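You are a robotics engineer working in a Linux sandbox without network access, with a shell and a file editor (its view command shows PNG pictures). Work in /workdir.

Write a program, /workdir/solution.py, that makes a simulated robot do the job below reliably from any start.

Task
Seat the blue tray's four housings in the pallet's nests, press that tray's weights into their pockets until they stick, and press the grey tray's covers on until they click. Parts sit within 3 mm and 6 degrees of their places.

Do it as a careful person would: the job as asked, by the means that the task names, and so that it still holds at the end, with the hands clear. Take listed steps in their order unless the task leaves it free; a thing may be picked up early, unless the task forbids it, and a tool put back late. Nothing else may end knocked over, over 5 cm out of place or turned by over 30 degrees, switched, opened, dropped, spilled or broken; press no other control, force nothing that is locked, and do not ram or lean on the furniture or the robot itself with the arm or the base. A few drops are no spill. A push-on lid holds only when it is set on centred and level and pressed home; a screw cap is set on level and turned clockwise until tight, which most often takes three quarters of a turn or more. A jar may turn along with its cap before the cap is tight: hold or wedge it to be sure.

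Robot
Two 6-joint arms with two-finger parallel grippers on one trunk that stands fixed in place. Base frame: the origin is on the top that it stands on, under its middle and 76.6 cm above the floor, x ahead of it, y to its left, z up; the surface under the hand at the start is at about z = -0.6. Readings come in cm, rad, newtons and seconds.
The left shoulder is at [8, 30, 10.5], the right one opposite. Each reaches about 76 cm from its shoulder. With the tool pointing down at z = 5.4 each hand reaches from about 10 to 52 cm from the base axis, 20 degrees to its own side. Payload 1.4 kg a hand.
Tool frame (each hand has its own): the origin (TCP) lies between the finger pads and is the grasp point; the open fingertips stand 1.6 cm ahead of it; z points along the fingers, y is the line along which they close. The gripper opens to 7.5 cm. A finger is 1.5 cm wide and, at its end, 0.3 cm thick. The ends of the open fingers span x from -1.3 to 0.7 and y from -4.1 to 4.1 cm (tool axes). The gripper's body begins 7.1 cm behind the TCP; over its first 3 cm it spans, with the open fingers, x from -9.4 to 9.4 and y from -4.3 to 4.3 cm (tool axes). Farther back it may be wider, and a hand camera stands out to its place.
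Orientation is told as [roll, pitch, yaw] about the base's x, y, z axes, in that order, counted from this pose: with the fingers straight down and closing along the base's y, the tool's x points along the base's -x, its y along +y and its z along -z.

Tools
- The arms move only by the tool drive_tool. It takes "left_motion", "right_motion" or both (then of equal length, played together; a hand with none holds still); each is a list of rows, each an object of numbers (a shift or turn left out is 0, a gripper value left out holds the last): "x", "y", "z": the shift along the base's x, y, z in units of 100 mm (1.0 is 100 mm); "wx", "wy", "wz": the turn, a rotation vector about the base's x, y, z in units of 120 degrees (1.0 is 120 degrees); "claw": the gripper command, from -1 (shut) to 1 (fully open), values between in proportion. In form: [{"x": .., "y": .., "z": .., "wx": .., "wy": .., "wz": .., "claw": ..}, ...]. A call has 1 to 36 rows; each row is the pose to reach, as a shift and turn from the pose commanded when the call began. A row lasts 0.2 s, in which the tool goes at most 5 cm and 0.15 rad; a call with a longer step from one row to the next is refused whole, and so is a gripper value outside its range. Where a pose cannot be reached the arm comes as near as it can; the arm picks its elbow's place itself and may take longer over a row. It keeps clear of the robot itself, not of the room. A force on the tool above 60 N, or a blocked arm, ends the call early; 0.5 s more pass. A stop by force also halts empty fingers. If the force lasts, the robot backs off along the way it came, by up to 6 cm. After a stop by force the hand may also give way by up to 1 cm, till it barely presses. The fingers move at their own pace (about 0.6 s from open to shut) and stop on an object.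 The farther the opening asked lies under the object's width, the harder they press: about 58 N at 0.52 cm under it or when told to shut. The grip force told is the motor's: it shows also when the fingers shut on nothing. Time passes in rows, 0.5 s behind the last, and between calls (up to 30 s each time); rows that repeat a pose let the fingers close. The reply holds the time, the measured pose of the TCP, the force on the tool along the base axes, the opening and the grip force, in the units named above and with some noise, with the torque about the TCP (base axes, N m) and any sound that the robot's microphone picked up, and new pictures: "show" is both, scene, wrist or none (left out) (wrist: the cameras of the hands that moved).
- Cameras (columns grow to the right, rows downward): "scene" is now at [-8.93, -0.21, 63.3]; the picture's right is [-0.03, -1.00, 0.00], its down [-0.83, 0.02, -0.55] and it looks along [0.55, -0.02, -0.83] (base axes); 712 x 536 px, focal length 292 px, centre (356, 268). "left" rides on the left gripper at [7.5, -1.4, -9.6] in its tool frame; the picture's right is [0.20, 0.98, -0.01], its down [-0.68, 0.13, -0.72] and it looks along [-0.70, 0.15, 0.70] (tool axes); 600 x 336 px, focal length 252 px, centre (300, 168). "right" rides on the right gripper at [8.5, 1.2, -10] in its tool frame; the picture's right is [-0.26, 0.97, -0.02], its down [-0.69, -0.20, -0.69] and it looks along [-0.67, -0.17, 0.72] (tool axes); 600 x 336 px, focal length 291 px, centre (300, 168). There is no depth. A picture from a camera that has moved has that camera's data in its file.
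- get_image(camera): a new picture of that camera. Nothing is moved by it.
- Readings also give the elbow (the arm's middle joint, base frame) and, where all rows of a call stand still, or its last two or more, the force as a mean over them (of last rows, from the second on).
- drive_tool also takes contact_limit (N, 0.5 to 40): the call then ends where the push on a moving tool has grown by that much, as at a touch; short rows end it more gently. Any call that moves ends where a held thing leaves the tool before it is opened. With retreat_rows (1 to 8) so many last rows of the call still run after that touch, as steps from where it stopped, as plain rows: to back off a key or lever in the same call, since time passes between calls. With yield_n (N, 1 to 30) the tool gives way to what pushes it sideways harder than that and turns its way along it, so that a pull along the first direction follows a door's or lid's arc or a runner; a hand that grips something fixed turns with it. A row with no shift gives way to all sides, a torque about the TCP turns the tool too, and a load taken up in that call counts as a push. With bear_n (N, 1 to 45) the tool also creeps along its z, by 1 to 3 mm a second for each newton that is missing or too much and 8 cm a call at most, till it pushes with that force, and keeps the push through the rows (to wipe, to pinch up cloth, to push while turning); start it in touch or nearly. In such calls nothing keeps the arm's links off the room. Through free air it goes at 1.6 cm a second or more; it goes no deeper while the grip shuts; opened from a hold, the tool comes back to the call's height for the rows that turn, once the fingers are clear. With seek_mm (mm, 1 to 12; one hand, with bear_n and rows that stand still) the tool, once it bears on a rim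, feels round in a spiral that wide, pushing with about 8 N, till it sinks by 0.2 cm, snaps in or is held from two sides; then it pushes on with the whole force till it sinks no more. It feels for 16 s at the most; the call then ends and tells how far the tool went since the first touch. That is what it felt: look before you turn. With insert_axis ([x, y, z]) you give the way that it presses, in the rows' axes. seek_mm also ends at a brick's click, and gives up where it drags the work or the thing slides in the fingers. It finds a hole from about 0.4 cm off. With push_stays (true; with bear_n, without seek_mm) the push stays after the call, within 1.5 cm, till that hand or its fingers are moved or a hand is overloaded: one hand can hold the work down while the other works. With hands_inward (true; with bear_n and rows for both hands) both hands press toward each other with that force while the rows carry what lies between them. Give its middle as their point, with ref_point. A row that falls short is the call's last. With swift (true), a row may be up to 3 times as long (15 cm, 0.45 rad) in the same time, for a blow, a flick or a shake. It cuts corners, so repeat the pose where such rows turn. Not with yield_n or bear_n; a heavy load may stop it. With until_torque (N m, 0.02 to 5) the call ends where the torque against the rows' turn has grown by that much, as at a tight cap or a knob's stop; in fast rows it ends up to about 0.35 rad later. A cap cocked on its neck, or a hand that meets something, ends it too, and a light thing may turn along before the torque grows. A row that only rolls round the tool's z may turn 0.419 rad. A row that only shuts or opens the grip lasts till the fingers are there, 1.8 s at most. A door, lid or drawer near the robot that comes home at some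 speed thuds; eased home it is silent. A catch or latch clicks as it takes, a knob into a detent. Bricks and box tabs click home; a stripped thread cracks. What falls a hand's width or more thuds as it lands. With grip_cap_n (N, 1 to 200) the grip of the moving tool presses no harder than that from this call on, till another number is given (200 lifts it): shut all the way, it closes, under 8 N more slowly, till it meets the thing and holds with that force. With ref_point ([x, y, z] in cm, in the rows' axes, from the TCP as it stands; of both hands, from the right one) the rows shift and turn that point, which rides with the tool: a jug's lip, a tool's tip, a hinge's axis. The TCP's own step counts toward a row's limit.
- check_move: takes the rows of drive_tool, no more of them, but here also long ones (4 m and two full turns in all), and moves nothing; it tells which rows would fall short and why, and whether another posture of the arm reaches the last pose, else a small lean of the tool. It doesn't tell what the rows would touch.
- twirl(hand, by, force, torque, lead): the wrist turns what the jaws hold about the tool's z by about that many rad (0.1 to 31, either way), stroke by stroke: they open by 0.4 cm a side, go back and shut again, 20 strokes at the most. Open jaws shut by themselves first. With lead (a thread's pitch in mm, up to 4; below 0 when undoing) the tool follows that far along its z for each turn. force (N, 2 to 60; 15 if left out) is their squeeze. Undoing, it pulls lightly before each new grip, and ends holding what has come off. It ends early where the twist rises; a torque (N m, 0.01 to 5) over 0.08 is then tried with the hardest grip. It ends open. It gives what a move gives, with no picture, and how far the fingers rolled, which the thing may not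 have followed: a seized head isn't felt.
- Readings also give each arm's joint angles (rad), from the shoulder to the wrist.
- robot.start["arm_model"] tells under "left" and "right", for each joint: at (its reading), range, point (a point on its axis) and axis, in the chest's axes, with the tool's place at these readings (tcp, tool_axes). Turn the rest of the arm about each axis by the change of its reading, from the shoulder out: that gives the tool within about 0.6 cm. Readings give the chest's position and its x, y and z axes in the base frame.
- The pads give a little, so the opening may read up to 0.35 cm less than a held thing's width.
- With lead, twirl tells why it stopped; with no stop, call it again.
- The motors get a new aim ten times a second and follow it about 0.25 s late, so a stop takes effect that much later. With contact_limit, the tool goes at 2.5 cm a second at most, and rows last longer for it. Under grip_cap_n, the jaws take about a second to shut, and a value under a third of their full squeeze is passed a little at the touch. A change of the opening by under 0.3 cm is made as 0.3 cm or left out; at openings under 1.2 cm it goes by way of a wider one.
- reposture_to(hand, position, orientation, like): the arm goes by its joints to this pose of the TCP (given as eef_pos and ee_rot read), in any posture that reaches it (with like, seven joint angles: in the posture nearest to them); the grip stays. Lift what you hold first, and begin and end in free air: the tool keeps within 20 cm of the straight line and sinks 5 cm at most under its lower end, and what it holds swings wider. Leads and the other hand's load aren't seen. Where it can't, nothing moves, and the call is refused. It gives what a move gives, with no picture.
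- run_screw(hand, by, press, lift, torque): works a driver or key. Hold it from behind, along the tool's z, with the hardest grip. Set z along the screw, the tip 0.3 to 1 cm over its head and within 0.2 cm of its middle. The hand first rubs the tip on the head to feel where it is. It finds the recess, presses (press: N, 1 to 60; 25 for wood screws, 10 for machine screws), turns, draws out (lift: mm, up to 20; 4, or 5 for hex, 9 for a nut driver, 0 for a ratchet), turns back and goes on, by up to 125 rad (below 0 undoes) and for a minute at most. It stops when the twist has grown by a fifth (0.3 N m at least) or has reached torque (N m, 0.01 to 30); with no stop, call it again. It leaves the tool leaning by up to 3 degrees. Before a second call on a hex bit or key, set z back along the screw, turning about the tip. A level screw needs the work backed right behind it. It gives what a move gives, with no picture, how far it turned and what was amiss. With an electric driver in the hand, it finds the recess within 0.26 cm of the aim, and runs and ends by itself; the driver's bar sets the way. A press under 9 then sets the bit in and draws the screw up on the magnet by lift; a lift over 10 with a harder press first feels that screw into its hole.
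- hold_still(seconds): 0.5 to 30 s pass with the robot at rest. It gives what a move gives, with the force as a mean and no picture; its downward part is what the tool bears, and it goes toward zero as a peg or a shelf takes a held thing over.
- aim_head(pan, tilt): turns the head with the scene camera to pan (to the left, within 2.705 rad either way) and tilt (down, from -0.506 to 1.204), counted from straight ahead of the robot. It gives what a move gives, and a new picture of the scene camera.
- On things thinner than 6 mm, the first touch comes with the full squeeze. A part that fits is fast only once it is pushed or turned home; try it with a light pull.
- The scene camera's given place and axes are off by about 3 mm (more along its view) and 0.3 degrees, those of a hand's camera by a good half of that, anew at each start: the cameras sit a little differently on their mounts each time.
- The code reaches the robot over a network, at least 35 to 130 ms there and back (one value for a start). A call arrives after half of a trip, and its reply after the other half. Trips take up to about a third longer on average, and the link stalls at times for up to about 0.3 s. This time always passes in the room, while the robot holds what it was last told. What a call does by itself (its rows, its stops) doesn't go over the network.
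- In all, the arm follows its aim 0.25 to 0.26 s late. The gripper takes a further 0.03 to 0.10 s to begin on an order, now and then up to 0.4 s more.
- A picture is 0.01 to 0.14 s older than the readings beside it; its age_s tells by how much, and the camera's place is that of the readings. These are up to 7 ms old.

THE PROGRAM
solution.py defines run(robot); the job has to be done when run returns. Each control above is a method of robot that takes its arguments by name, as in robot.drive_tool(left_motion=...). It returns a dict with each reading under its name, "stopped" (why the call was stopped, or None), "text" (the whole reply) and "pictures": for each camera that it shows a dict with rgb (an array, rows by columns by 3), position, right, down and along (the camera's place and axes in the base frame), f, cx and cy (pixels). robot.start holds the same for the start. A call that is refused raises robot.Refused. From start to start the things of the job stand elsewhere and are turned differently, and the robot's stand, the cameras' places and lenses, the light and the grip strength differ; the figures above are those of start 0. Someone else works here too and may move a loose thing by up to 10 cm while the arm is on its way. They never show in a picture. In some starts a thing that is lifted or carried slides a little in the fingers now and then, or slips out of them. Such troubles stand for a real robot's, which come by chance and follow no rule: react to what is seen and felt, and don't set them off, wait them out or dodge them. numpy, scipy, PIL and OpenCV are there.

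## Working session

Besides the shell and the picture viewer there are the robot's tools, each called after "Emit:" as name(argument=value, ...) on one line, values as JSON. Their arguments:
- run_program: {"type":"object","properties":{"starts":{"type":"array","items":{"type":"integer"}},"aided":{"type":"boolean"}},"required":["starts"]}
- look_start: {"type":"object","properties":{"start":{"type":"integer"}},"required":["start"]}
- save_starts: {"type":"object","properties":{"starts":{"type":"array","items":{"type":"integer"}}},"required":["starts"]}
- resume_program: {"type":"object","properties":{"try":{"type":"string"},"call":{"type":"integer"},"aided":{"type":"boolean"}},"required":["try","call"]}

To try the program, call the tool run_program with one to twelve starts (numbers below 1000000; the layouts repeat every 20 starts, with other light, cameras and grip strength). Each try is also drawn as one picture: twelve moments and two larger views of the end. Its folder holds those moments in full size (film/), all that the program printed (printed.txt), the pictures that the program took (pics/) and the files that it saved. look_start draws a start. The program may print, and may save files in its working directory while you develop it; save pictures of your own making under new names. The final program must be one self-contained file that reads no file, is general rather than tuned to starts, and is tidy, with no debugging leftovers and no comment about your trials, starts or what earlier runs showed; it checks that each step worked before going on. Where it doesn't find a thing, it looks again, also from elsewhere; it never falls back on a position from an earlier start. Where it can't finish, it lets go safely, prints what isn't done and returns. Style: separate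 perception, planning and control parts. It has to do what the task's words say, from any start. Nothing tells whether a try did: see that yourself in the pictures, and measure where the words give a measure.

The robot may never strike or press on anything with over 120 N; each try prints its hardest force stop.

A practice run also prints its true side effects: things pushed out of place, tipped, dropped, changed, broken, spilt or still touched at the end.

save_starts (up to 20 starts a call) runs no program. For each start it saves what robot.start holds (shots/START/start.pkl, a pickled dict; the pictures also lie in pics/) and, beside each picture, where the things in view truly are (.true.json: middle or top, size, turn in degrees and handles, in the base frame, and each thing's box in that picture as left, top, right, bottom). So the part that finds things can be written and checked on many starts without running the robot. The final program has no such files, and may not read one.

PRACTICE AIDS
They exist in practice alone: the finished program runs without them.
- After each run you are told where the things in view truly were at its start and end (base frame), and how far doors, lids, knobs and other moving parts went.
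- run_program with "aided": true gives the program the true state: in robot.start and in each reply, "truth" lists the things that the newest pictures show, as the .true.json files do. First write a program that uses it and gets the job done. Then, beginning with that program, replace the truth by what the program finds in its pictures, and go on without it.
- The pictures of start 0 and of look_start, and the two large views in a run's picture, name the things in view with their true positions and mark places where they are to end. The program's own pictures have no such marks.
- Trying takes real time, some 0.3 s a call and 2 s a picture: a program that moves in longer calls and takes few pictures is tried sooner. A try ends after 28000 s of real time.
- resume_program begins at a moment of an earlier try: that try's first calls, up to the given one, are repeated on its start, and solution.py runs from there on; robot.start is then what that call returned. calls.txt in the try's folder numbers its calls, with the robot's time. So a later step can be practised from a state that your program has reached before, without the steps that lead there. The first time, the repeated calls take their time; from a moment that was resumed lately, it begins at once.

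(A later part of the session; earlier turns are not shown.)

```bash
cd /workdir && cat src/c_vision.py
```

```text
# =============================================================================
# Perception: edges in one picture
# =============================================================================

class Picture:
    """A camera picture, with the means to find edges of a given kind in it."""
    DIRECTIONS = 16

    def __init__(self, data):
        self.rgb = cv2.GaussianBlur(np.asarray(data["rgb"], np.float32), (0, 0), 0.6)
        self.size = np.array(self.rgb.shape[1::-1])
        self.focal = data["f"]
        self.centre = np.array([data["cx"], data["cy"]]) - 0.5
        self.told = frame(data["position"], orthonormal([data["right"], data["down"], data["along"]]).T)
        self.blocked = np.zeros(self.rgb.shape[:2], np.uint8)
        self._gaps = {}

    def pixels(self, points):
        return points[..., :2] / np.maximum(points[..., 2:], 0.5) * self.focal + self.centre

    def at(self, image, pixels):
        where = np.clip(pixels + 0.5, 0, self.size - 1).astype(int)
        return image[where[..., 1], where[..., 0]]

    def shows(self, pixels):
        return ((pixels > 3) & (pixels < self.size - 4)).all(-1) & (self.at(self.blocked, pixels) == 0)

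    def block_out(self, blocks):
        self.blocked[:] = 0
        for corners in self.pixels(blocks):
            cv2.fillConvexPoly(self.blocked, cv2.convexHull(np.round(corners).astype(np.int32)), 1)
        self.blocked = cv2.dilate(self.blocked, np.ones((9, 9), np.uint8))

    def trace(self, pose, outline):
        """An outline's pixels, their outward normals, and how they shift with a twist of its pose."""
        points = apply(pose, outline.points)
        depth = np.maximum(points[:, 2], 0.5)
        slope = np.zeros((len(points), 2, 3))
        slope[:, 0, 0] = slope[:, 1, 1] = self.focal / depth
        slope[:, :, 2] = -points[:, :2] * (self.focal / depth ** 2)[:, None]
        slope = slope @ pose[:3, :3]
        normals = unit((slope @ outline.tangents[..., None])[..., 0])[:, ::-1] * [-1, 1]
        turning = np.cross(outline.points[:, None], slope)
        return self.pixels(points), normals, np.concatenate([slope, turning], 2)

    def edge_gaps(self, pixels, normals, cues):
        """How far each pixel lies from an edge of its direction and kind."""
        turns = np.arctan2(normals[..., 1], normals[..., 0]) / (2 * np.pi)
        direction = np.round(turns * self.DIRECTIONS).astype(int) % self.DIRECTIONS
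        x, y = np.moveaxis(np.clip(pixels + 0.5, 0, self.size - 1).astype(int), -1, 0)
        where = (direction * self.size[1] + y) * self.size[0] + x
        gaps = np.empty(where.shape, np.float32)
        for cue in set(map(tuple, cues)):
            if cue not in self._gaps:
                self._gaps[cue] = np.array(list(self._gap_maps(np.array(cue))), np.float16).ravel()
            which = (cues == cue).all(1)
            gaps[..., which] = self._gaps[cue][where[..., which]]
        return gaps

    def _gap_maps(self, cue):
        smooth = cv2.GaussianBlur(self.rgb, (0, 0), 0.7)
        light, warmth = smooth.mean(2), smooth[..., 0] - smooth[..., 2]
        edges = []
        for channel, kind in ((light, DARK + BAND), (-light, LIGHT), (warmth, COOL), (-warmth, WARM)):
            if cue @ kind:
                gx, gy = (cv2.Sobel(channel, cv2.CV_32F, *way) / (light + 40) * 1250 for way in ((1, 0), (0, 1)))
                found = np.nonzero(cv2.Canny(gx.astype(np.int16), gy.astype(np.int16), 120, 200, L2gradient=True))
                edges.append((*found, np.arctan2(gy[found], gx[found])))
        rows, columns, angles = map(np.concatenate, zip(*edges))
        for direction in np.arange(self.DIRECTIONS) * 2 * np.pi / self.DIRECTIONS:
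            alike = np.cos(angles - direction) > 0.88
            free = np.ones(light.shape, np.uint8)
            free[rows[alike], columns[alike]] = 0
            yield cv2.distanceTransform(free, cv2.DIST_L2, 3)

    def nearest_edges(self, pixels, normals, cues, widths, reach):
        """The offset along each normal to the likeliest edge of its kind, and that edge's strength."""
        offsets = np.arange(-reach - 0.5, reach + 0.6, 0.5)

        def colours(beyond):
            grid = pixels[:, None] + (offsets + np.reshape(beyond, (-1, 1)))[..., None] * normals[:, None]
            along = normals[:, None, ::-1] * [1, -1]
            return np.mean([cv2.remap(self.rgb, (grid + k * along).astype(np.float32), None, cv2.INTER_CUBIC,
                                      borderMode=cv2.BORDER_REPLICATE) for k in (-1.5, 0, 1.5)], axis=0)

        if cues[0] @ BAND:
            response = band_response(lambda beyond: colours(beyond).mean(2), widths)
        else:
            response = step_response(colours(-0.5), colours(0.5), cues)
        before, here, after = response[:, :-2], response[:, 1:-1], response[:, 2:]
        offsets = offsets[1:-1]
        merit = ((here >= before) & (here > after)) * here / (here + 0.08) * np.exp(-0.5 * (offsets / reach) ** 2)
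        best = np.arange(len(pixels)), merit.argmax(1)
        found = merit[best] > 0
        fine = 0.25 * (after - before)[best] / np.maximum((2 * here - before - after)[best], 1e-6)
        return offsets[best[1]] + fine * found, here[best] * found

    def balanced(self):
        """The colours without the camera's cast, with white at about 1."""
        colours = self.rgb.reshape(-1, 3)
        light = colours.mean(1)
        pale = colours[(light >= np.percentile(light, 75)) & (colours.max(1) < 250) & (np.ptp(colours, axis=1) < 0.25 * light)]
        cast = np.median(pale / pale.mean(1, keepdims=True), axis=0) if len(pale) else 1
        return self.rgb / cast / np.percentile(light, 97)


def step_response(inner, outer, cues):
    """Steps of shade and hue, weighted as in linear light, so that blur doesn't make bright things look larger."""
    def warmth(colours):
        return (colours[..., 0] - colours[..., 2]) / (colours.mean(2) + 40)

    inside, outside = inner.mean(2), outer.mean(2)
    middle = (inside.max(1) + inside.min(1))[:, None] / 2
    lighter, warmer = (outside - inside) / (middle + 40), warmth(outer) - warmth(inner)
    steps = norm(np.maximum(np.stack([lighter, -lighter, warmer, -warmer], 2), 0) * cues[:, None, :4])
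    return steps * (np.maximum((inside + outside) / 2 + 10, 0) / (abs(middle) + 10)) ** 1.2


def band_response(light, widths):
    """Matches the two steps on either side of a grey band; the band's own shade is fitted, too."""
    half = widths / 2
    inside, outside = light(-half - 2), light(half + 2)
    inner_step, outer_step = light(0.5 - half) - light(-0.5 - half), light(half + 0.5) - light(half - 0.5)
    overlap = np.exp(-(widths[:, None] / 2) ** 2)
    scale = (inside.min(1) + outside.max(1))[:, None] / 2 + 50
    responses = []
    for shade in np.median(inside.min(1)) + np.geomspace(15, 120, 10):
        rise, onward = np.maximum(shade - inside, 5), outside - shade
        size = np.sqrt(rise ** 2 + onward ** 2 + 2 * rise * onward * overlap + 1)
        responses.append(np.maximum(rise * inner_step + onward * outer_step, 0) / size / scale)
    return max(responses, key=lambda response: response.max(1).sum())


EDGE_NOISE = 0.9                # pixels; generous, as neighbouring points err alike


@dataclass
class Fit:
    pose: np.ndarray            # in the camera's frame
    covariance: np.ndarray
    support: float              # the share of the outline that lies on edges


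def rough_twist(picture, outline, pose, covariance):
    """Searches the likely twists of a pose, ever more finely, for one that puts the outline on edges."""
    outline = outline.thinned(120)
    pixels, normals, slope = picture.trace(pose, outline)
    basis = np.linalg.cholesky(covariance)
    _, sizes, modes = np.linalg.svd((slope @ basis).reshape(-1, 6), full_matrices=False)
    basis, sizes = basis @ modes.T, sizes / np.sqrt(len(outline)) + 1e-6
    if sizes[0] < 0.7:
        return np.zeros(6)
    shifts = (slope @ basis).reshape(-1, 6).T
    chance = np.random.default_rng(0)
    trials = chance.normal(size=(int(np.clip(250 * sizes[0], 500, 5000)), 6))
    trials *= np.where(sizes > 0.4 * sizes[0], 1.4, 0.8)
    for tolerance in np.geomspace(max(2.5, sizes[0] / 2), 2, 4 + int(2 * np.sqrt(sizes[0]))):
        moved = pixels + (trials @ shifts).reshape(len(trials), -1, 2)
        misses = np.minimum(picture.edge_gaps(moved, normals, outline.cues) / tolerance, 1)
        cost = np.where(picture.shows(moved), misses, 0.7).mean(1) + 0.004 * norm(trials) ** 2
        best = trials[np.argsort(cost)[:40]]
        scatter = chance.normal(size=(480, 6)) * np.minimum(0.6, 0.25 * tolerance / sizes)
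        trials = np.r_[best, np.repeat(best, 12, 0) + scatter]
    return basis @ best[0]


def fit_outline(picture, outline, pose, covariance):
    """Fits an outline that is expected at a pose. A seventh unknown lets all its edges swell alike."""
    prior = np.linalg.inv(block_diag(covariance, 0.35 ** 2))
    change = np.r_[rough_twist(picture, outline, pose, covariance), 0]
    for reach, slack in ((3.5, 2.0), (3, 1.2), (2.5, 0.8), (2, 0.7)):
        pixels, normals, slope = picture.trace(pose @ twist(change[:6]), outline)
        across = np.c_[(normals[:, None] @ slope)[:, 0], np.ones(len(outline))]
        widths = BAND_WIDTH * abs((across[:, :3] * np.cross(outline.tangents, UP)).sum(1))
        offsets, strengths = picture.nearest_edges(pixels, normals, outline.cues, widths, reach)
        offsets = offsets - change[6]
        shown = picture.shows(pixels)
        trust = shown * strengths ** 2 / (strengths ** 2 + 0.02 ** 2)
        step = np.zeros(7)
        for _ in range(4):
            weights = trust / (1 + ((offsets - across @ step) / slack) ** 2) ** 2 / EDGE_NOISE ** 2
            knowledge = across.T @ (across * weights[:, None]) + prior
            step = np.linalg.solve(knowledge, across.T @ (weights * offsets) - prior @ change)
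        change = np.r_[untwist(twist(change[:6]) @ twist(step[:6])), change[6] + step[6]]
    on_edge = (abs(offsets - across @ step) < 1) & (trust > 0.4)
    support = on_edge.sum() / max(shown.sum(), 0.8 * len(outline))
    Fit.dev = change[6], outline, offsets - across @ step, weights  # DEV
    return Fit(pose @ twist(change[:6]), np.linalg.inv(knowledge)[:6, :6], support)


def colour_masks(picture):
    """For each shape, where the picture has its colour and where it has that of its tray."""
    colours = picture.balanced()
    red, green, blue = np.moveaxis(colours, 2, 0)
    light, chroma = colours.mean(2), np.ptp(colours, axis=2)
    is_blue = (blue > 1.2 * green) & (blue > 1.4 * red) & (blue > 0.12)
    is_grey = chroma < 0.22 * light
    is_beige = (red > 1.05 * blue) & (red > 0.9 * green) & (light > 0.45)
    return {PALLET: (is_beige, None), HOUSING: ((light < 0.3) & (chroma < 0.07), is_blue),
            WEIGHT: ((light > 0.28) & (chroma < 0.33 * light), is_blue),
            COVER: (is_grey & (light > 0.6), is_grey & (light > 0.15))}


class Clues:
    """What one picture, taken from a known pose, tells about where a thing of some shape may be."""

    def __init__(self, picture, lens, shape, outline):
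        self.picture, self.view, self.shape, self.outline = picture, inv(lens), shape, outline
        self.own_colour, self.tray_colour = colour_masks(picture)[shape]

    def share(self, mask, poses, points):
        """For each pose, the share of its points in view that fall on a mask."""
        pixels = self.picture.pixels(apply(self.view @ poses, points))
        shown = self.picture.shows(pixels)
        return (self.picture.at(mask, pixels) & shown).sum(-1) / np.maximum(shown.sum(-1), 0.6 * len(points))

    def coloured(self, places):
        return places[self.share(self.own_colour, frame(places), self.shape.face) > 0.55]

    def on_tray(self, places):
        """Those places with the tray's colour round them; a weight must have it on opposite sides."""
        a, b, _ = self.shape.slices[0]
        feet = frame(places - 0.6 * self.shape.foot * UP)
        around = self.share(self.tray_colour, feet, oval(a + 1.2, b + 1.2, 0, count=24).points)
        fitting = around > (0.5 if self.shape is COVER else 0.2)
        if self.shape is WEIGHT:
            ring = apply(self.view @ frame(places), oval(b + 0.7, b + 0.7, 0, count=24).points)
            hits = self.picture.at(self.tray_colour, self.picture.pixels(ring))
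            fitting &= (hits[:, :12] & hits[:, 12:]).any(1)
        return places[fitting]

    def mismatch(self, poses, detail, tolerance, unseen):
        """For each pose, how far so many points of the outline lie from edges: 1 is beyond the tolerance."""
        picture, outline, local = self.picture, self.outline.thinned(detail), self.view @ poses
        points = apply(local, outline.points)
        pixels = picture.pixels(points)
        normals = (picture.pixels(apply(local, outline.points + 0.1 * outline.tangents)) - pixels)[..., ::-1] * [-1, 1]
        reach = np.maximum(2, tolerance * picture.focal / points[..., 2])
        misses = np.minimum(picture.edge_gaps(pixels, normals, outline.cues) / reach, 1)
        eyes = origin(inv(local))[:, None]
        misses[~picture.shows(pixels) | (unit(eyes)[..., 2] < 0.3)] = unseen
        return np.average(misses, axis=1, weights=outline.shown_to(eyes))

    def sweep(self, places):
        """Tries many level poses at the places; yields those that match, the best first."""
        yaws = np.arange(-90, 90, 9) * DEG
        costs = np.array([self.mismatch(level(places, yaw), 110, 0.65, 0.8) for yaw in yaws])
        for _ in range(12):
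            if costs.min(initial=1) > (0.7 if self.shape is PALLET else 0.52):
                return
            turn, best = np.unravel_index(costs.argmin(), costs.shape)
            yield level(places[best], yaws[turn])
            costs[:, norm(places - places[best]) < 2] = 1


def hunt(all_clues, ground, taken):
    """The pose near a point on the table, level or not, that best suits several pictures, and its mismatch."""
    shape, chance, count = all_clues[0].shape, np.random.default_rng(0), 100_000
    length, width, _ = shape.slices[0]

    def rate(poses, detail, tolerance):
        edges = np.mean([clues.mismatch(poses, detail, tolerance, 0.65) for clues in all_clues], axis=0)
        colours = np.array([clues.share(clues.own_colour, poses, shape.face) for clues in all_clues])
        return (edges + 0.4 * np.maximum(0.8 - colours, 0).mean(0) + 0.15 * tilt_of(poses) ** 2
                + sum(norm(origin(poses - other)) < 0.9 * width for other in taken))

    places = apply(level(ground, chance.uniform(-np.pi, np.pi, count)),
                   np.c_[12 * chance.random(count) ** 0.7, np.zeros(count), shape.foot + 5 * chance.random(count)][:, None])
    poses = frame(places[:, 0], rot(chance.normal(size=(count, 3)) * FLAT * 16 * DEG))
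    poses = poses @ level((0, 0, 0), chance.uniform(-np.pi / 2, np.pi / 2, count))
    costs = np.concatenate([rate(some, 32, 1.0) for some in np.split(poses, 50)])
    stride = 0.3 * np.array([1, 1, 1, 2.5 / length, 2.5 / length, 1.5 / length])
    for kept, tolerance in np.geomspace((600, 1.0), (25, 0.25), 24):
        steps = chance.normal(size=(12 * int(kept), 6)) * stride * tolerance
        steps[::12] = 0
        poses = np.repeat(poses[np.argsort(costs)[:int(kept)]], 12, 0) @ twist(steps)
        costs = rate(poses, 72, tolerance)
        best = np.arange(0, len(poses), 12) + costs.reshape(-1, 12).argmin(1)
        poses, costs = poses[best], costs[best]
    return poses[costs.argmin()], costs.min()
```

```bash
cd /workdir && cat src/d_world.py
```

```text
# =============================================================================
# Perception: where things are, and how the arms' readings err
# =============================================================================

def spread(across, up, tilt, turn):
    """Standard deviations of a pose: two in cm, two in degrees."""
    return np.array([across, across, up, tilt * DEG, tilt * DEG, turn * DEG])


FIT_NOISE = spread(0.015, 0.015, 0.25, 0.15)
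CREEP = spread(0.01, 0.002, 0.02, 0.05)
NUDGED = spread(0.5, 0.3, 5, 7)
SHOVED = spread(1.6, 0, 0, 7)
TRACKED = spread(0.25, 0.25, 5, 4)
# The support that a fit needs where a thing is expected, and where it is first found.
SEEN = 0.6
FOUND = {PALLET: 0.7, HOUSING: 0.68, WEIGHT: 0.77, COVER: 0.72}
# The mismatch up to which a part gone astray is recognised.
RECOGNISED = {HOUSING: 0.55, WEIGHT: 0.42, COVER: 0.52}
# The middle of what both arms reach.
WORK_AREA = np.array([30.0, 0, 0])


class Belief:
    """One Gaussian over all that is unknown (an iterated Kalman filter)."""

    def __init__(self):
        self.mean, self.covariance = np.zeros(0), np.zeros((0, 0))

    def add(self, sigmas):
        slot = len(self.mean) + np.arange(len(sigmas))
        self.mean, self.covariance = np.pad(self.mean, (0, len(slot))), np.pad(self.covariance, (0, len(slot)))
        self.loosen(slot, sigmas)
        return slot

    def loosen(self, slot, sigmas):
        self.covariance[slot, slot] += np.square(sigmas)

    def saved(self):
        return self.mean.copy(), self.covariance.copy()

    def restore(self, saved):
        self.mean, self.covariance = map(np.copy, saved)

    def renew(self, slot, sigmas, kept=0.0):
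        """Forgets a slot's values, all but a share that is kept."""
        kept = np.broadcast_to(kept, slot.shape)
        self.mean[slot] *= kept
        self.covariance[slot] *= kept[:, None]
        self.covariance[:, slot] *= kept
        self.loosen(slot, sigmas * np.sqrt(1 - kept ** 2))

    def expect(self, model):
        """The pose that a model gives, its slope against the unknowns, and its covariance."""
        poses = model(self.mean + np.eye(len(self.mean) + 1, len(self.mean), -1) * 1e-5)
        slope = untwist(inv(poses[0]) @ poses[1:]).T / 1e-5
        return poses[0], slope, slope @ self.covariance @ slope.T + np.diag(FIT_NOISE ** 2)

    def absorb(self, model, fit):
        before = self.mean
        for _ in range(3):
            pose, slope, expected = self.expect(model)
            gain = np.linalg.solve(expected, slope @ self.covariance).T
            self.mean = before + gain @ (untwist(inv(pose) @ fit.pose) + slope @ (self.mean - before))
        kept = np.eye(len(before)) - gain @ slope
        self.covariance = (kept @ self.covariance @ kept.T
                           + gain @ (fit.covariance + np.diag(FIT_NOISE ** 2)) @ gain.T)


class Located:
    """Something whose pose follows from the belief."""

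    def __init__(self, belief):
        self.belief = belief

    def pose_for(self, values):
        raise NotImplementedError

    @property
    def pose(self):
        return self.pose_for(self.belief.mean)


class Table(Located):
    def __init__(self, belief):
        super().__init__(belief)
        self.slot = belief.add([0.7])

    def pose_for(self, values):
        return frame((values[..., self.slot] - 0.5) * UP)


class Tool(Located):
    """An arm's true tool pose: the read one, put right for offsets, sag and play in the joints."""
    PLAY = np.array([0.002, 0.0015, 0.0015, 0.003, 0.003, 0.003])
    WARP = spread(0.15, 0.1, 0.3, 0.3)          # what else changes with the posture
    STRETCH = spread(0.8, 0.2, 0.5, 1.0)        # and what comes on top of it as the elbow straightens

    def __init__(self, belief, chain):
        super().__init__(belief)
        self.chain, self.joints, self.reading, self.opening = chain, chain.home, chain.tool, FULLY_OPEN
        self.offset = belief.add([0.01, 0.025, 0.02, 0.06, 0.04, 0.06])
        self.sag = belief.add([1e-5, 2e-4, 4e-4, 1e-3, 7e-4, 1e-4])
        self.base = belief.add([0.4, 0.4, 0.4, 0.006, 0.016, 0.006])
        self.play, self.warp, self.stretch = map(belief.add, (self.PLAY, self.WARP, self.STRETCH))

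    def read(self, reading, opening):
        joints = self.chain.inverse(reading)[0]
        self.belief.renew(self.play, self.PLAY, 0.98 * np.exp(-abs(joints - self.joints) / 0.004))
        self.belief.renew(self.warp, self.WARP, np.exp(-(norm(joints - self.joints) / 0.6) ** 2))
        self.joints, self.reading, self.opening = joints, reading, opening

    def loosen(self, sigmas):
        self.belief.loosen(self.warp, sigmas)

    def _bent(self, joints, values, play):
        levers = self.chain.forward(joints)[1][..., 2]
        return self.chain.forward(joints + values[..., self.offset] + values[..., self.sag] * levers + play)[0]

    def _base(self, values):
        bent_home = self._bent(self.chain.home, values, 0)
        return frame(origin(self.chain.tool)) @ twist(values[..., self.base]) @ frame(-origin(bent_home))

    def _warp(self, values):
        """The correction that holds near the present posture alone."""
        straight = (max(1.35 - self.joints[2], 0) / 0.5) ** 2
        here = origin(self.reading)
        return frame(here) @ twist(values[..., self.warp] + straight * values[..., self.stretch]) @ frame(-here)

    def pose_for(self, values):
        return self._warp(values) @ self._base(values) @ self._bent(self.joints, values, values[..., self.play])

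    def joints_for(self, poses):
        """The joint readings that bring the tool to true poses, and their margin to the limits."""
        values = self.belief.mean
        bent, margin = self.chain.inverse(inv(self._warp(values) @ self._base(values)) @ poses)
        joints = unsagged = bent - values[self.offset] - values[self.play]
        for _ in range(2):
            joints = unsagged - values[self.sag] * self.chain.forward(joints)[1][..., 2]
        room = np.minimum(joints - self.chain.low, self.chain.high - joints).min(-1)
        return joints, np.where(margin > -1, room, -1.0)

    def reading_for(self, pose):
        joints, margin = self.joints_for(pose)
        return self.chain.forward(joints)[0] if margin > -1 else pose @ inv(self.pose) @ self.reading


class Attached(Located):
    """Something that sits on, in or is held by a parent."""

    def __init__(self, belief, parent, anchor, sigmas):
        super().__init__(belief)
        self.parent, self.anchor, self.slot = parent, anchor, belief.add(sigmas)

    def pose_for(self, values):
        own = self.anchor @ twist(values[..., self.slot])
        return self.parent.pose_for(values) @ own if self.parent else own


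class Camera(Attached):
    def __init__(self, belief, tool, sigmas):
        super().__init__(belief, tool, np.eye(4), sigmas)
        self.picture = self.first_picture = None

    def take(self, data):
        self.picture = Picture(data)
        self.first_picture = self.first_picture or self.picture
        self.anchor = self.picture.told
        if self.parent:
            self.anchor = inv(self.parent.reading) @ self.anchor

    def mask_gripper(self):
        if self.parent:
            self.picture.block_out(apply(inv(self.pose) @ self.parent.pose, gripper_blocks(self.parent.opening)))

    def view_of(self, target):
        """The model for a target's pose in this camera's frame."""
        return lambda values: inv(self.pose_for(values)) @ target.pose_for(values)


class Thing(Attached):
    def __init__(self, belief, shape, parent):
        super().__init__(belief, parent, np.eye(4), np.zeros(6))
        self.shape = shape
        self.fast = False       # seated, stuck or clicked on its parent
        self.strayed = False    # it has been missed where it should have been

    def put(self, parent, pose, sigmas, fast=False):
        self.parent, self.anchor, self.fast = parent, inv(parent.pose) @ pose, fast
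        self.belief.renew(self.slot, sigmas)

    def loosen(self, sigmas):
        self.belief.loosen(self.slot, sigmas)

    def rides_on(self, other):
        return self is other or isinstance(self.parent, Thing) and self.parent.rides_on(other)

    @property
    def astray(self):
        return self.strayed and isinstance(self.parent, Table)

    @property
    def slant(self):
        """How far its edge may lie over or under its middle."""
        return self.shape.slices[0][0] * np.sin(tilt_of(self.pose))

    def outline_for(self, camera):
        shape = self.shape
        return self.astray and shape.astray or not camera.parent and shape.from_afar or shape.outline


class World:
    """What the cameras have shown so far."""

    def __init__(self, start):
        self.belief = Belief()
        self.table = Table(self.belief)
        self.tools = {hand: Tool(self.belief, Chain(start, hand)) for hand in ("left", "right")}
        self.cameras = {hand: Camera(self.belief, tool, spread(0.1, 0.2, 0.15, 0.15))
                        for hand, tool in self.tools.items()}
        self.cameras["scene"] = Camera(self.belief, None, spread(0.2, 0.4, 0.3, 0.3))
        self.pallet = Thing(self.belief, PALLET, self.table)
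        self.leaflet = Thing(self.belief, None, self.table)
        self.things = []        # those whose place is known; the others are missing, each with its last place
        self.missing = dict.fromkeys([self.pallet] + [Thing(self.belief, shape, self.table)
                                                      for shape in PARTS for _ in NESTS])
        self.first_poses = []

    def ground(self, place):
        return place * FLAT + origin(self.table.pose)

    def all(self, shape):
        return [thing for thing in self.things if thing.shape is shape]

    def held_by(self, tool):
        return [thing for thing in self.things if thing.parent is tool]

    def lose(self, thing):
        self.things.remove(thing)
        self.missing[thing], thing.fast, thing.strayed = origin(thing.pose), False, True

    def visible_outline(self, camera, thing, move=np.eye(4)):
        """The stretch of a thing's outline that a camera should show well, after a move of its hand; or None."""
        picture, lens, pose, outline = camera.picture, move @ camera.pose, thing.pose, thing.outline_for(camera)
        eye = origin(inv(pose) @ lens)
        outline = outline[outline.shown_to(eye)]
        points = apply(inv(lens) @ pose, outline.points)
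        shown = picture.shows(picture.pixels(points)) & (points[:, 2] > 3) & (unit(eye - outline.points)[:, 2] > 0.4)
        for other in self.things:
            if shown.any():
                into = inv(move @ other.pose if other.parent is camera.parent else other.pose)
                shown &= ~other.shape.hides(apply(into @ pose, outline.points), origin(into @ lens), other is thing)
        enough = 0.06 if thing.shape is PALLET else 0.3
        return outline[shown] if shown.mean() > enough else None

    def _measure(self, camera, target, outline, slack=np.zeros(6), support=SEEN):
        pose, _, covariance = self.belief.expect(camera.view_of(target))
        covariance = covariance + np.diag(slack ** 2)
        fit = fit_outline(camera.picture, outline, pose, covariance)
        change = untwist(inv(pose) @ fit.pose)
        surprise = change @ np.linalg.solve(covariance, change)
        note(fit, target, len(outline), fit.support, surprise, change, slack.any())  # DEV
        if fit.support < support or surprise > 30:
            return False
        target.loosen(slack)
        self.belief.absorb(camera.view_of(target), fit)
        return True

    def measure(self, camera, thing, **leeway):
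        """Looks for a thing at its expected place, give or take a slack, and learns from it if it is there."""
        outline = self.visible_outline(camera, thing)
        return outline is not None and self._measure(camera, thing, outline, **leeway)

    def measure_leaflet(self, camera):
        self.leaflet.put(self.table, self.pallet.pose @ frame((15.3, 11.5, -PALLET.foot)), spread(1.2, 0.05, 0.2, 2.5))
        self._measure(camera, self.leaflet, LEAFLET, support=0.4)

    def measure_fingers(self, camera):
        return self._measure(camera, camera.parent, open_fingers())

    def observe(self, camera, slacks):
        """Learns from the camera's last picture, allowing some things a slack. Returns those seen and those missed.

        Where many are missed at once, it tries whether a shift of the pallet or of the hand accounts for that.
        """
        def prominence(thing):
            outline = self.visible_outline(camera, thing)
            return len(outline) / norm(origin(thing.pose) - origin(camera.pose)) if outline else 0

        def attempt():
            return [thing for thing in due if not self.measure(camera, thing)], self.belief.saved()

        camera.mask_gripper()
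        for thing in self.things:
            thing.loosen(CREEP)
        ranks = {thing: prominence(thing) for thing in self.things}
        due = sorted(filter(ranks.get, ranks), key=lambda thing: (thing.parent is not camera.parent, -ranks[thing]))
        before = self.belief.saved()
        missed, after = attempt()
        suspects = ((self.pallet, SHOVED, [thing for thing in due if thing.rides_on(self.pallet)]),
                    (camera.parent, 5 * Tool.WARP, [thing for thing in due if thing.parent is not camera.parent]))
        for suspect, sigmas, witnesses in suspects:
            if suspect and sum(thing in missed for thing in witnesses) >= max(2, len(witnesses) / 2):
                self.belief.restore(before)
                suspect.loosen(sigmas)
                outcome = attempt()
                if len(outcome[0]) <= len(missed) - 2:
                    missed, after = outcome
                self.belief.restore(after)
        missed = {thing for thing in missed
                  if not (thing in slacks and self.measure(camera, thing, slack=slacks[thing]))}
        return set(due) - missed, missed

    def grid(self, shape, near, radius):
        """Places round a point, at the height at which a shape rests."""
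        steps = np.arange(-radius, radius, 0.3 if shape is WEIGHT else 0.45)
        places = np.stack(np.meshgrid(steps, steps, 0.0), -1).reshape(-1, 3)
        return places[norm(places) < radius] + self.ground(near) + shape.rest * UP

    def is_taken(self, pose, thing):
        return any(apart(pose, other.pose) < 0.8 * (thing.shape.slices[0][1] + other.shape.slices[0][1])
                   for other in self.things if not other.rides_on(thing))

    def identify(self, camera, thing, poses, sigmas):
        """Takes a missing thing to be at the first of the poses that the last picture bears out."""
        for pose in poses:
            if self.is_taken(pose, thing):
                continue
            before = self.belief.saved()
            thing.put(self.table, pose, sigmas)
            self.things.append(thing)
            if self.measure(camera, thing, support=FOUND[thing.shape]) and not self.is_taken(thing.pose, thing):
                thing.loosen(spread(0.1, 0, 0, 4 if thing.shape is HOUSING else 1))
                self.first_poses.append(thing.pose)
                del self.missing[thing]
                return
            self.things.remove(thing)
            self.belief.restore(before)

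    def search_pallet(self, camera):
        clues, last = Clues(camera.picture, camera.pose, PALLET, PALLET.outline), self.missing[self.pallet]
        if last is None:
            places = clues.coloured(self.grid(PALLET, WORK_AREA, 40))
        else:
            places, clues.outline = self.grid(PALLET, last, 13), self.visible_outline(camera, self.pallet) or clues.outline
        self.identify(camera, self.pallet, clues.sweep(places), spread(0.5, 0.05, 0.05, 8))

    def search(self, camera):
        """Searches the last picture for the pallet, and on the trays for the parts that have no last place."""
        if self.pallet in self.missing:
            self.search_pallet(camera)
        for shape in PARTS:
            unseen = [part for part, last in self.missing.items() if part.shape is shape and last is None]
            if unseen and self.pallet in self.things:
                clues = Clues(camera.picture, camera.pose, shape, not camera.parent and shape.from_afar or shape.outline)
                places = self.grid(shape, origin(self.pallet.pose), 38 if shape is COVER else 47)
                poses = (pose for pose in clues.sweep(clues.on_tray(clues.coloured(places))) if self.is_new_place(pose))
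                for part in unseen:
                    self.identify(camera, part, poses, spread(0.5, 0.05, 0.7, 8))

    def is_new_place(self, pose):
        return all(apart(pose, other) > 2.5 for other in self.first_poses)

    def is_foreign(self, part, pose):
        """Whether what looks like the part at a pose is one that lay there, off the trays, from the beginning."""
        scene = self.cameras["scene"]
        before, now = (Clues(picture, scene.pose, part.shape, part.outline_for(scene)).mismatch(pose[None], 72, 0.6, 1)[0]
                       for picture in (scene.first_picture, scene.picture))
        print("Setback foreign?", before, now)  # DEV
        return before < min(now + 0.1, 0.4) and self.is_new_place(pose)

    def track(self, part, views, near):
        """Searches views (camera, picture, its pose) for a part gone astray near a place. Returns its likeliest place."""
        part.put(self.table, frame(near), TRACKED)
        clues = [Clues(picture, lens, part.shape, part.outline_for(camera)) for camera, picture, lens in views]
        taken = [other.pose for other in self.all(part.shape)]
        for _ in range(3):
            pose, mismatch = hunt(clues, self.ground(near), taken)
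            print("Setback hunt", origin(pose), yaw_of(pose) / DEG, tilt_of(pose) / DEG, mismatch)  # DEV
            if mismatch > RECOGNISED[part.shape]:
                break
            if not self.is_foreign(part, pose):
                part.put(self.table, pose, TRACKED)
                self.things.append(part)
                del self.missing[part]
                break
            taken.append(pose)
        return self.ground(origin(pose))
```

```bash
cd /workdir && cat src/e_planning.py
```

```text
# =============================================================================
# Planning: grasps, pairings and routes
# =============================================================================

FINGERS_DOWN = np.diag([-1.0, 1.0, -1.0])
HALF_TURNS = level((0, 0, 0), np.array([0, np.pi]))
NO_WAY = 1000.0
LEANS = (0, 6, -6, 12, -12, 18, -18, 24, -24)
# How far the gripper's body and its camera (points in the tool frame) have to stay from a shoulder.
SHOULDER_CLEARANCES = (((0, 0, -8), 13.0), ((8.5, 0, -10), 11.0))


def tool_pose(tip, yaw, lean=0):
    """The tool with its fingertips at a point, turned about the vertical and leaning about its closing line."""
    return frame(tip, rot(UP * yaw * DEG) @ rot([0, -lean * DEG, 0]) @ FINGERS_DOWN) @ frame(-FINGERTIP)


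@dataclass
class Grasp:
    pose: np.ndarray            # of the tool, in the part's frame
    width: float                # as read, with the pads squeezed
    opening: float              # on the way in and out
    cost: float


def grasps_from(options):
    return [Grasp(tool_pose(tip, yaw, lean), width, opening, cost + 0.3 * (lean / 10) ** 2)
            for tip, yaw, width, opening, cost in options for lean in LEANS]


GRASPS = {
    HOUSING: grasps_from([((0, y, -1.5), yaw, 0.34, 2.2, 0) for y in (-4.1, 4.1) for yaw in (0, 180)]),
    WEIGHT: grasps_from([((x, 0, -0.38), yaw, 2.1, 3.1, 2.5 * abs(x)) for x in (0, -1.1, 1.1) for yaw in (0, 180)]
                        + [((0, 0, -0.38), yaw, 4.3, 5.3, 2) for yaw in (90, -90)]),
    COVER: grasps_from([((0, 0, 0.25), yaw, 2.15, 3.2, 0) for yaw in range(0, 360, 15)]),
}
PRESSES = grasps_from([((0, 0, 0), yaw, 0, 0, 0) for yaw in range(0, 360, 15)])


@dataclass
class Seat:
    """A place for a part: its final one in the pallet or a housing, or a spot to put it down on the way."""
    parent: Located
    anchor: np.ndarray

    @property
    def final(self):
        return isinstance(self.parent, Thing)

    @property
    def pose(self):
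        return self.parent.pose @ self.anchor

    def offset(self, part):
        """How a part lies against this seat: sideways and upward in cm, tilt and turn in degrees."""
        local = inv(self.pose) @ part.pose
        turn = (yaw_of(local) / DEG + 90) % 180 - 90
        return np.array([norm(origin(local) * FLAT), local[2, 3], tilt_of(local) / DEG, abs(turn)])


def in_the_way(thing, shape, pose):
    """Whether, seen from above, a thing overlaps a part of that shape at that pose."""
    a, b, _ = shape.slices[0]
    footprint = np.concatenate([oval(k * a, k * b, 0, count=24).points for k in (0.2, 0.5, 0.75, 1)])
    return thing.shape.contains(apply(inv(thing.pose) @ pose, footprint) * FLAT - 5 * UP, 0.3).any()


def in_steps(poses, step):
    """The way through the poses, without the first, in steps that one row can make."""
    way = []
    for a, b in zip(poses, poses[1:]):
        shift, turn = origin(b) - origin(a), rotvec(b @ inv(a))
        count = int(max(norm(shift) / step, norm(turn) / 0.14)) + 1
        shares = np.arange(1, count + 1)[:, None] / count
        way.extend(frame(origin(a) + shares * shift, rot(shares * turn) @ a[:3, :3]))
    return way


def within_reach(chain, poses):
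    """The poses, each leaning outward as far as the wrist's range asks for."""
    for _ in range(12):
        joints, margin = chain.inverse(poses)
        excess = np.where(margin > -1, np.clip(joints[:, 3] - chain.high[3] + 0.035, 0, 0.2), 0.2)
        if excess.max() < 0.01:
            break
        axes = unit(np.cross(origin(poses) - chain.points[0], UP))
        poses = frame(origin(poses), rot(axes * 0.55 * excess[:, None]) @ poses[:, :3, :3])
    return poses


class Planner:
    RELAY_COST, FAR_HAND_COST, FAILED_HAND_COST = 4.0, 1.0, 2.0
    TRIES = 7                   # for one part

    def __init__(self, world):
        self.world = world
        self.leaflet = None
        self.cleared = []       # spots on the trays from which a part has gone
        self.tried = defaultdict(list)      # the hands that have gone for each part
        self.failed = defaultdict(list)     # the tool poses at which the fingers have missed it

    def fouls(self, poses, margin=1.5):
        """For each tool pose, by how much the hand would come too near a shoulder or the leaflet."""
        excess = np.zeros(len(poses))
        for tool in self.world.tools.values():
            shoulders = tool.chain.shoulder_toward(origin(poses))
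            for point, clearance in SHOULDER_CLEARANCES:
                excess += np.maximum(clearance - norm(origin(poses @ frame(point)) - shoulders), 0)
        if self.leaflet is None:
            return excess
        points = apply(inv(self.leaflet) @ poses, hand_hull())
        before = points @ unit(np.cross(LEAFLET_RISE, (0, 1, 0)))
        beside = abs(points[..., 1] + LEAFLET_WIDTH / 2) - LEAFLET_WIDTH / 2
        return excess + np.maximum(margin - np.maximum(before, beside).min(-1), 0)

    def crowding(self, poses, openings, ignored):
        """For each tool pose, how much of the gripper would lie in or close to other things (0 to 1)."""
        points = np.array([[(x, side * (opening / 2 + out), z) for side in (-1, 1)
                            for z, far, out in ((1.55, -0.45, 0.26), (0.2, -1.6, 0.5), (-1.2, -2.9, 0.75), (-3, -4, 1.5))
                            for x in (far, 0.7)] + UNDERSIDE for opening in openings])
        points = apply(poses, points)
        hits = np.zeros(len(poses))
        for thing in self.world.things:
            if thing not in ignored:
                local = apply(inv(thing.pose), points)
                hits += np.mean([thing.shape.contains(local, gap).any(-1) for gap in (-0.5, -0.2, 0, 0.2)], axis=0)
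        return hits

    def costs(self, tool, place, grasps, ignored):
        """How awkward each grasp is on a part at that place."""
        poses = place @ np.array([grasp.pose for grasp in grasps])
        joints, margin = tool.joints_for(shifted(poses, UP))
        cost = (np.maximum(0.2 - margin, 0) * 10) ** 2 + 0.2 * joints[:, 5] ** 2
        cost += (np.maximum(1.15 - joints[:, 2], 0) / 0.3) ** 2 + 0.35 * (tilt_of(poses) / (10 * DEG)) ** 2
        cost += 8 * self.crowding(poses, [grasp.opening for grasp in grasps], ignored) + 3 * self.fouls(poses) ** 2
        return np.where(margin > 0.03, cost, NO_WAY)

    def taking_costs(self, tool, shape, pose, part):
        grasps = GRASPS[shape]
        cost = self.costs(tool, pose, grasps, [part]) + [grasp.cost for grasp in grasps]
        for failed in self.failed[part]:
            change = untwist(inv(failed) @ pose @ np.array([grasp.pose for grasp in grasps]))
            cost += 4 * np.exp(-norm(change / np.repeat([1.0, 0.7], 3)) ** 2)
        return cost

    def putting_costs(self, tool, shape, seat, parts):
        return np.array([self.costs(tool, seat.pose @ turn, GRASPS[shape], parts) for turn in HALF_TURNS])

    def best_grasp(self, tool, part, seat):
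        """The cost of the best way for a tool to bring a part to a seat, its grasp, and the seat turned to suit."""
        cost = self.taking_costs(tool, part.shape, part.pose, part) + self.putting_costs(tool, part.shape, seat, [part])
        turn, best = np.unravel_index(cost.argmin(), cost.shape)
        return cost.min(), GRASPS[part.shape][best], Seat(seat.parent, seat.anchor @ HALF_TURNS[turn])

    def best_press(self, tool, place, part):
        """The tool pose, against a part, with which it is best pressed on at that place."""
        poses = np.array([press.pose for press in PRESSES])
        cost = self.costs(tool, place, PRESSES, [part]) + [press.cost for press in PRESSES]
        cost += 3 * norm(rotvec(inv(tool.pose) @ place @ poses))
        return poses[cost.argmin()]

    def free_spots(self, shape):
        spots = [Seat(self.world.table, level(place + shape.foot * UP, yaw * DEG))
                 for place in self.cleared for yaw in (-45, 0, 45, 90)]
        lying = [thing for thing in self.world.things if not isinstance(thing.parent, Tool)]
        return [spot for spot in spots if not any(in_the_way(thing, shape, spot.pose) for thing in lying)]

    def best_spot(self, tool, part):
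        """Where a tool can best put down the part that it holds; None if nowhere."""
        grasp = [Grasp(inv(part.pose) @ tool.pose, tool.opening, tool.opening + 1, 0)]
        spots = [Seat(spot.parent, spot.anchor @ turn) for spot in self.free_spots(part.shape) for turn in HALF_TURNS]
        cost = [self.costs(tool, spot.pose, grasp, [part])[0] + apart(spot.pose, part.pose) / 20 for spot in spots]
        return spots[np.argmin(cost)] if spots and min(cost) < NO_WAY else None

    def note_taking(self, part):
        if part.parent is self.world.table and part.shape is not WEIGHT and not part.strayed:
            self.cleared.append(origin(inv(self.world.table.pose) @ part.pose) - part.shape.foot * UP)

    def loose_parts(self):
        return [thing for thing in self.world.things if thing.shape in PARTS and not thing.fast]

    def open_seats(self, shape):
        """The seats that are ready for a part of that shape."""
        def has(seat, kind):
            return any(part.fast and apart(part.pose, seat.pose) < 3 for part in self.world.all(kind))

        height = SEAT_HEIGHT[shape] * UP
        if shape is HOUSING:
            seats = [Seat(self.world.pallet, frame(nest + height)) for nest in NESTS]
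        else:
            seats = [Seat(housing, frame(height)) for housing in self.world.all(HOUSING) if housing.fast]
        given_up = [part for part in self.loose_parts() if len(self.tried[part]) >= self.TRIES]
        return [seat for seat in seats if not has(seat, shape) and (shape is not COVER or has(seat, WEIGHT))
                and not any(in_the_way(part, HOUSING, seat.pose) for part in given_up)]

    def next_move(self):
        """The hand, part and seat of the move to make now, or None. Housings go before weights before covers."""
        for shape in PARTS:
            parts = [part for part in self.loose_parts() if part.shape is shape and len(self.tried[part]) < self.TRIES]
            seats = self.open_seats(shape)
            move = parts and seats and self.first_move(shape, parts, seats)
            if move:
                hand, part, _ = move
                self.tried[part].append(hand)
                return move
        return None

    def first_move(self, shape, parts, seats):
        """Pairs parts with seats, directly or by way of a spot where they change hands, and picks a pair."""
        hands, tools = zip(*self.world.tools.items())
        spots = self.free_spots(shape)
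        sources = [(part.pose, part) for part in parts] + [(spot.pose, None) for spot in spots]
        taking = np.array([[self.taking_costs(tool, shape, *source) for source in sources] for tool in tools])
        putting = np.array([[self.putting_costs(tool, shape, seat, parts).min(0) for seat in seats + spots]
                            for tool in tools])
        by_hand = (taking[:, :, None] + putting[:, None]).min(-1)
        by_hand[hands.index("left" if shape is COVER else "right")] += self.FAR_HAND_COST
        for i, part in enumerate(parts):
            for hand in self.tried[part][1:]:
                by_hand[hands.index(hand), i] += self.FAILED_HAND_COST
        single, p, s = by_hand.min(0), len(parts), len(seats)
        relayed = single[:p, s:, None] + single[None, p:, :s] + self.RELAY_COST
        ways = np.concatenate([single[:p, None, :s], relayed], 1)
        lengths = np.array([[apart(part.pose, seat.pose) for seat in seats] for part in parts])
        urgency = [[50 + 10 * part.pose[2, 3] if self.tried[part] or part.strayed else 0] for part in parts]
        cost = ways.min(1) - 100 * (lengths < 5) - urgency
        pairs = [pair for pair in zip(*linear_sum_assignment(cost + (lengths / 50) ** 2)) if cost[pair] < NO_WAY / 2]
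        if not pairs:
            return None
        stock = frame(np.mean([origin(part.pose) for part in parts], axis=0))
        i, j = min(pairs, key=lambda pair: cost[pair] - 0.3 * apart(stock, seats[pair[1]].pose))
        way = ways[i, :, j].argmin()
        goal = s + way - 1 if way else j
        return hands[by_hand[:, i, goal].argmin()], parts[i], (seats + spots)[goal]

    def places_to_search(self):
        """Where a hand's camera should look for what the overview doesn't show: all along the work area."""
        world = self.world
        middle = origin(world.pallet.pose) if world.pallet in world.things else WORK_AREA
        return [world.ground(middle + (x, y, 0)) for x, y in ((0, 0), (0, -26), (0, 26), (14, 26))]

    def viewpoint(self, camera, place, distance, turn):
        """A tool pose, turned by so many degrees from the arm, at which its camera has a place in clear view."""
        tool = camera.parent
        x, y, _ = place - tool.chain.points[0]
        in_view = origin(inv(tool.pose) @ camera.pose @ frame(distance * unit(np.array([0, -0.25, 1]))))
        pose = tool_pose(place, np.arctan2(y, x) / DEG + turn)
        for _ in range(3):
            pose = within_reach(tool.chain, (frame(place, pose[:3, :3]) @ frame(-in_view))[None])[0]
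        shifts = np.array([(x, 0, 0.3 * abs(x)) for x in range(-12, 13)])
        poses = shifted(pose, shifts)
        cost = 10 * self.fouls(poses) + norm(shifts) + NO_WAY * (tool.joints_for(poses)[1] < -0.1)
        return poses[cost.argmin()]

    def outlook(self, camera, goal, thing):
        """A tool pose over the goal or a little beside it, from which its camera sees a thing past the load."""
        tool = camera.parent
        shifts = np.concatenate([circle(0, 1), circle(3, 8), circle(6, 12), circle(9, 12)])
        poses = shifted(goal, shifts + max(self.safe_height(tool, goal) - goal[2, 3], 0) * UP)
        shown = [len(self.world.visible_outline(camera, thing, pose @ inv(tool.pose)) or ()) for pose in poses]
        cost = norm(shifts) - np.minimum(shown, 80) / 4
        return poses[np.argmin(cost + 10 * self.fouls(poses, margin=3) + NO_WAY * (tool.joints_for(poses)[1] < -0.1))]

    def safe_height(self, tool, goal):
        """How high the tool has to go between here and the goal to pass over everything with its load."""
        load = self.world.held_by(tool)
        hanging = max([FINGERTIP[2]] + [tool.pose[2, 3] - thing.pose[2, 3] + thing.shape.foot + thing.slant
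                                        for thing in load])
        width = max([2.0] + [apart(tool.pose, thing.pose) + thing.shape.slices[0][0] for thing in load])
        way = frame(np.linspace(origin(tool.pose), origin(goal), 20))
        tops = [thing.pose[2, 3] + thing.shape.top + thing.slant for thing in self.world.things
                if thing not in load and apart(way, thing.pose).min() < width + 10]
        return max(tops + [self.world.table.pose[2, 3] + PALLET.foot]) + hanging + 1.3

    def route(self, tool, goal, height):
        """The tool's readings on a way up to a height, round the arm's base and down to the goal."""
        chain, ends = tool.chain, np.array([tool.pose, goal])
        lifts = np.maximum(height - ends[:, 2, 3], 0)[:, None] * UP
        ends = within_reach(chain, np.array([tool.reading, tool.reading_for(goal)]))
        tops = within_reach(chain, shifted(ends, lifts))
        joints = chain.inverse(tops)[0]
        count = int(max(apart(*tops) / 3.2, norm(rotvec(inv(tops[0]) @ tops[1])) / 0.125,
                        abs(joints[1] - joints[0]).max() / 0.18)) + 2
        shares = np.linspace(0, 1, count)[:, None]
        axes = chain.forward(joints[0] + shares * (joints[1] - joints[0]))[0][:, :3, :3]
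        x, y, z = (origin(tops) - chain.points[0]).T
        polar = np.c_[np.hypot(x, y), np.arctan2(y, x), z]
        radius, angle, z = (polar[0] + shares * (polar[1] - polar[0])).T
        arcs = []
        for inward in np.linspace(0, min(9, 0.35 * apart(*tops)), 4):
            nearer = radius - inward * np.minimum(1, 1.5 * np.sin(np.pi * shares[:, 0]))
            arcs.append(frame(np.c_[nearer * np.cos(angle), nearer * np.sin(angle), z] + chain.points[0], axes))
        arc = min(arcs, key=lambda poses: norm(self.fouls(poses @ inv(tool.reading) @ tool.pose, margin=6)))
        return [ends[0], *within_reach(chain, arc), ends[1]]
```

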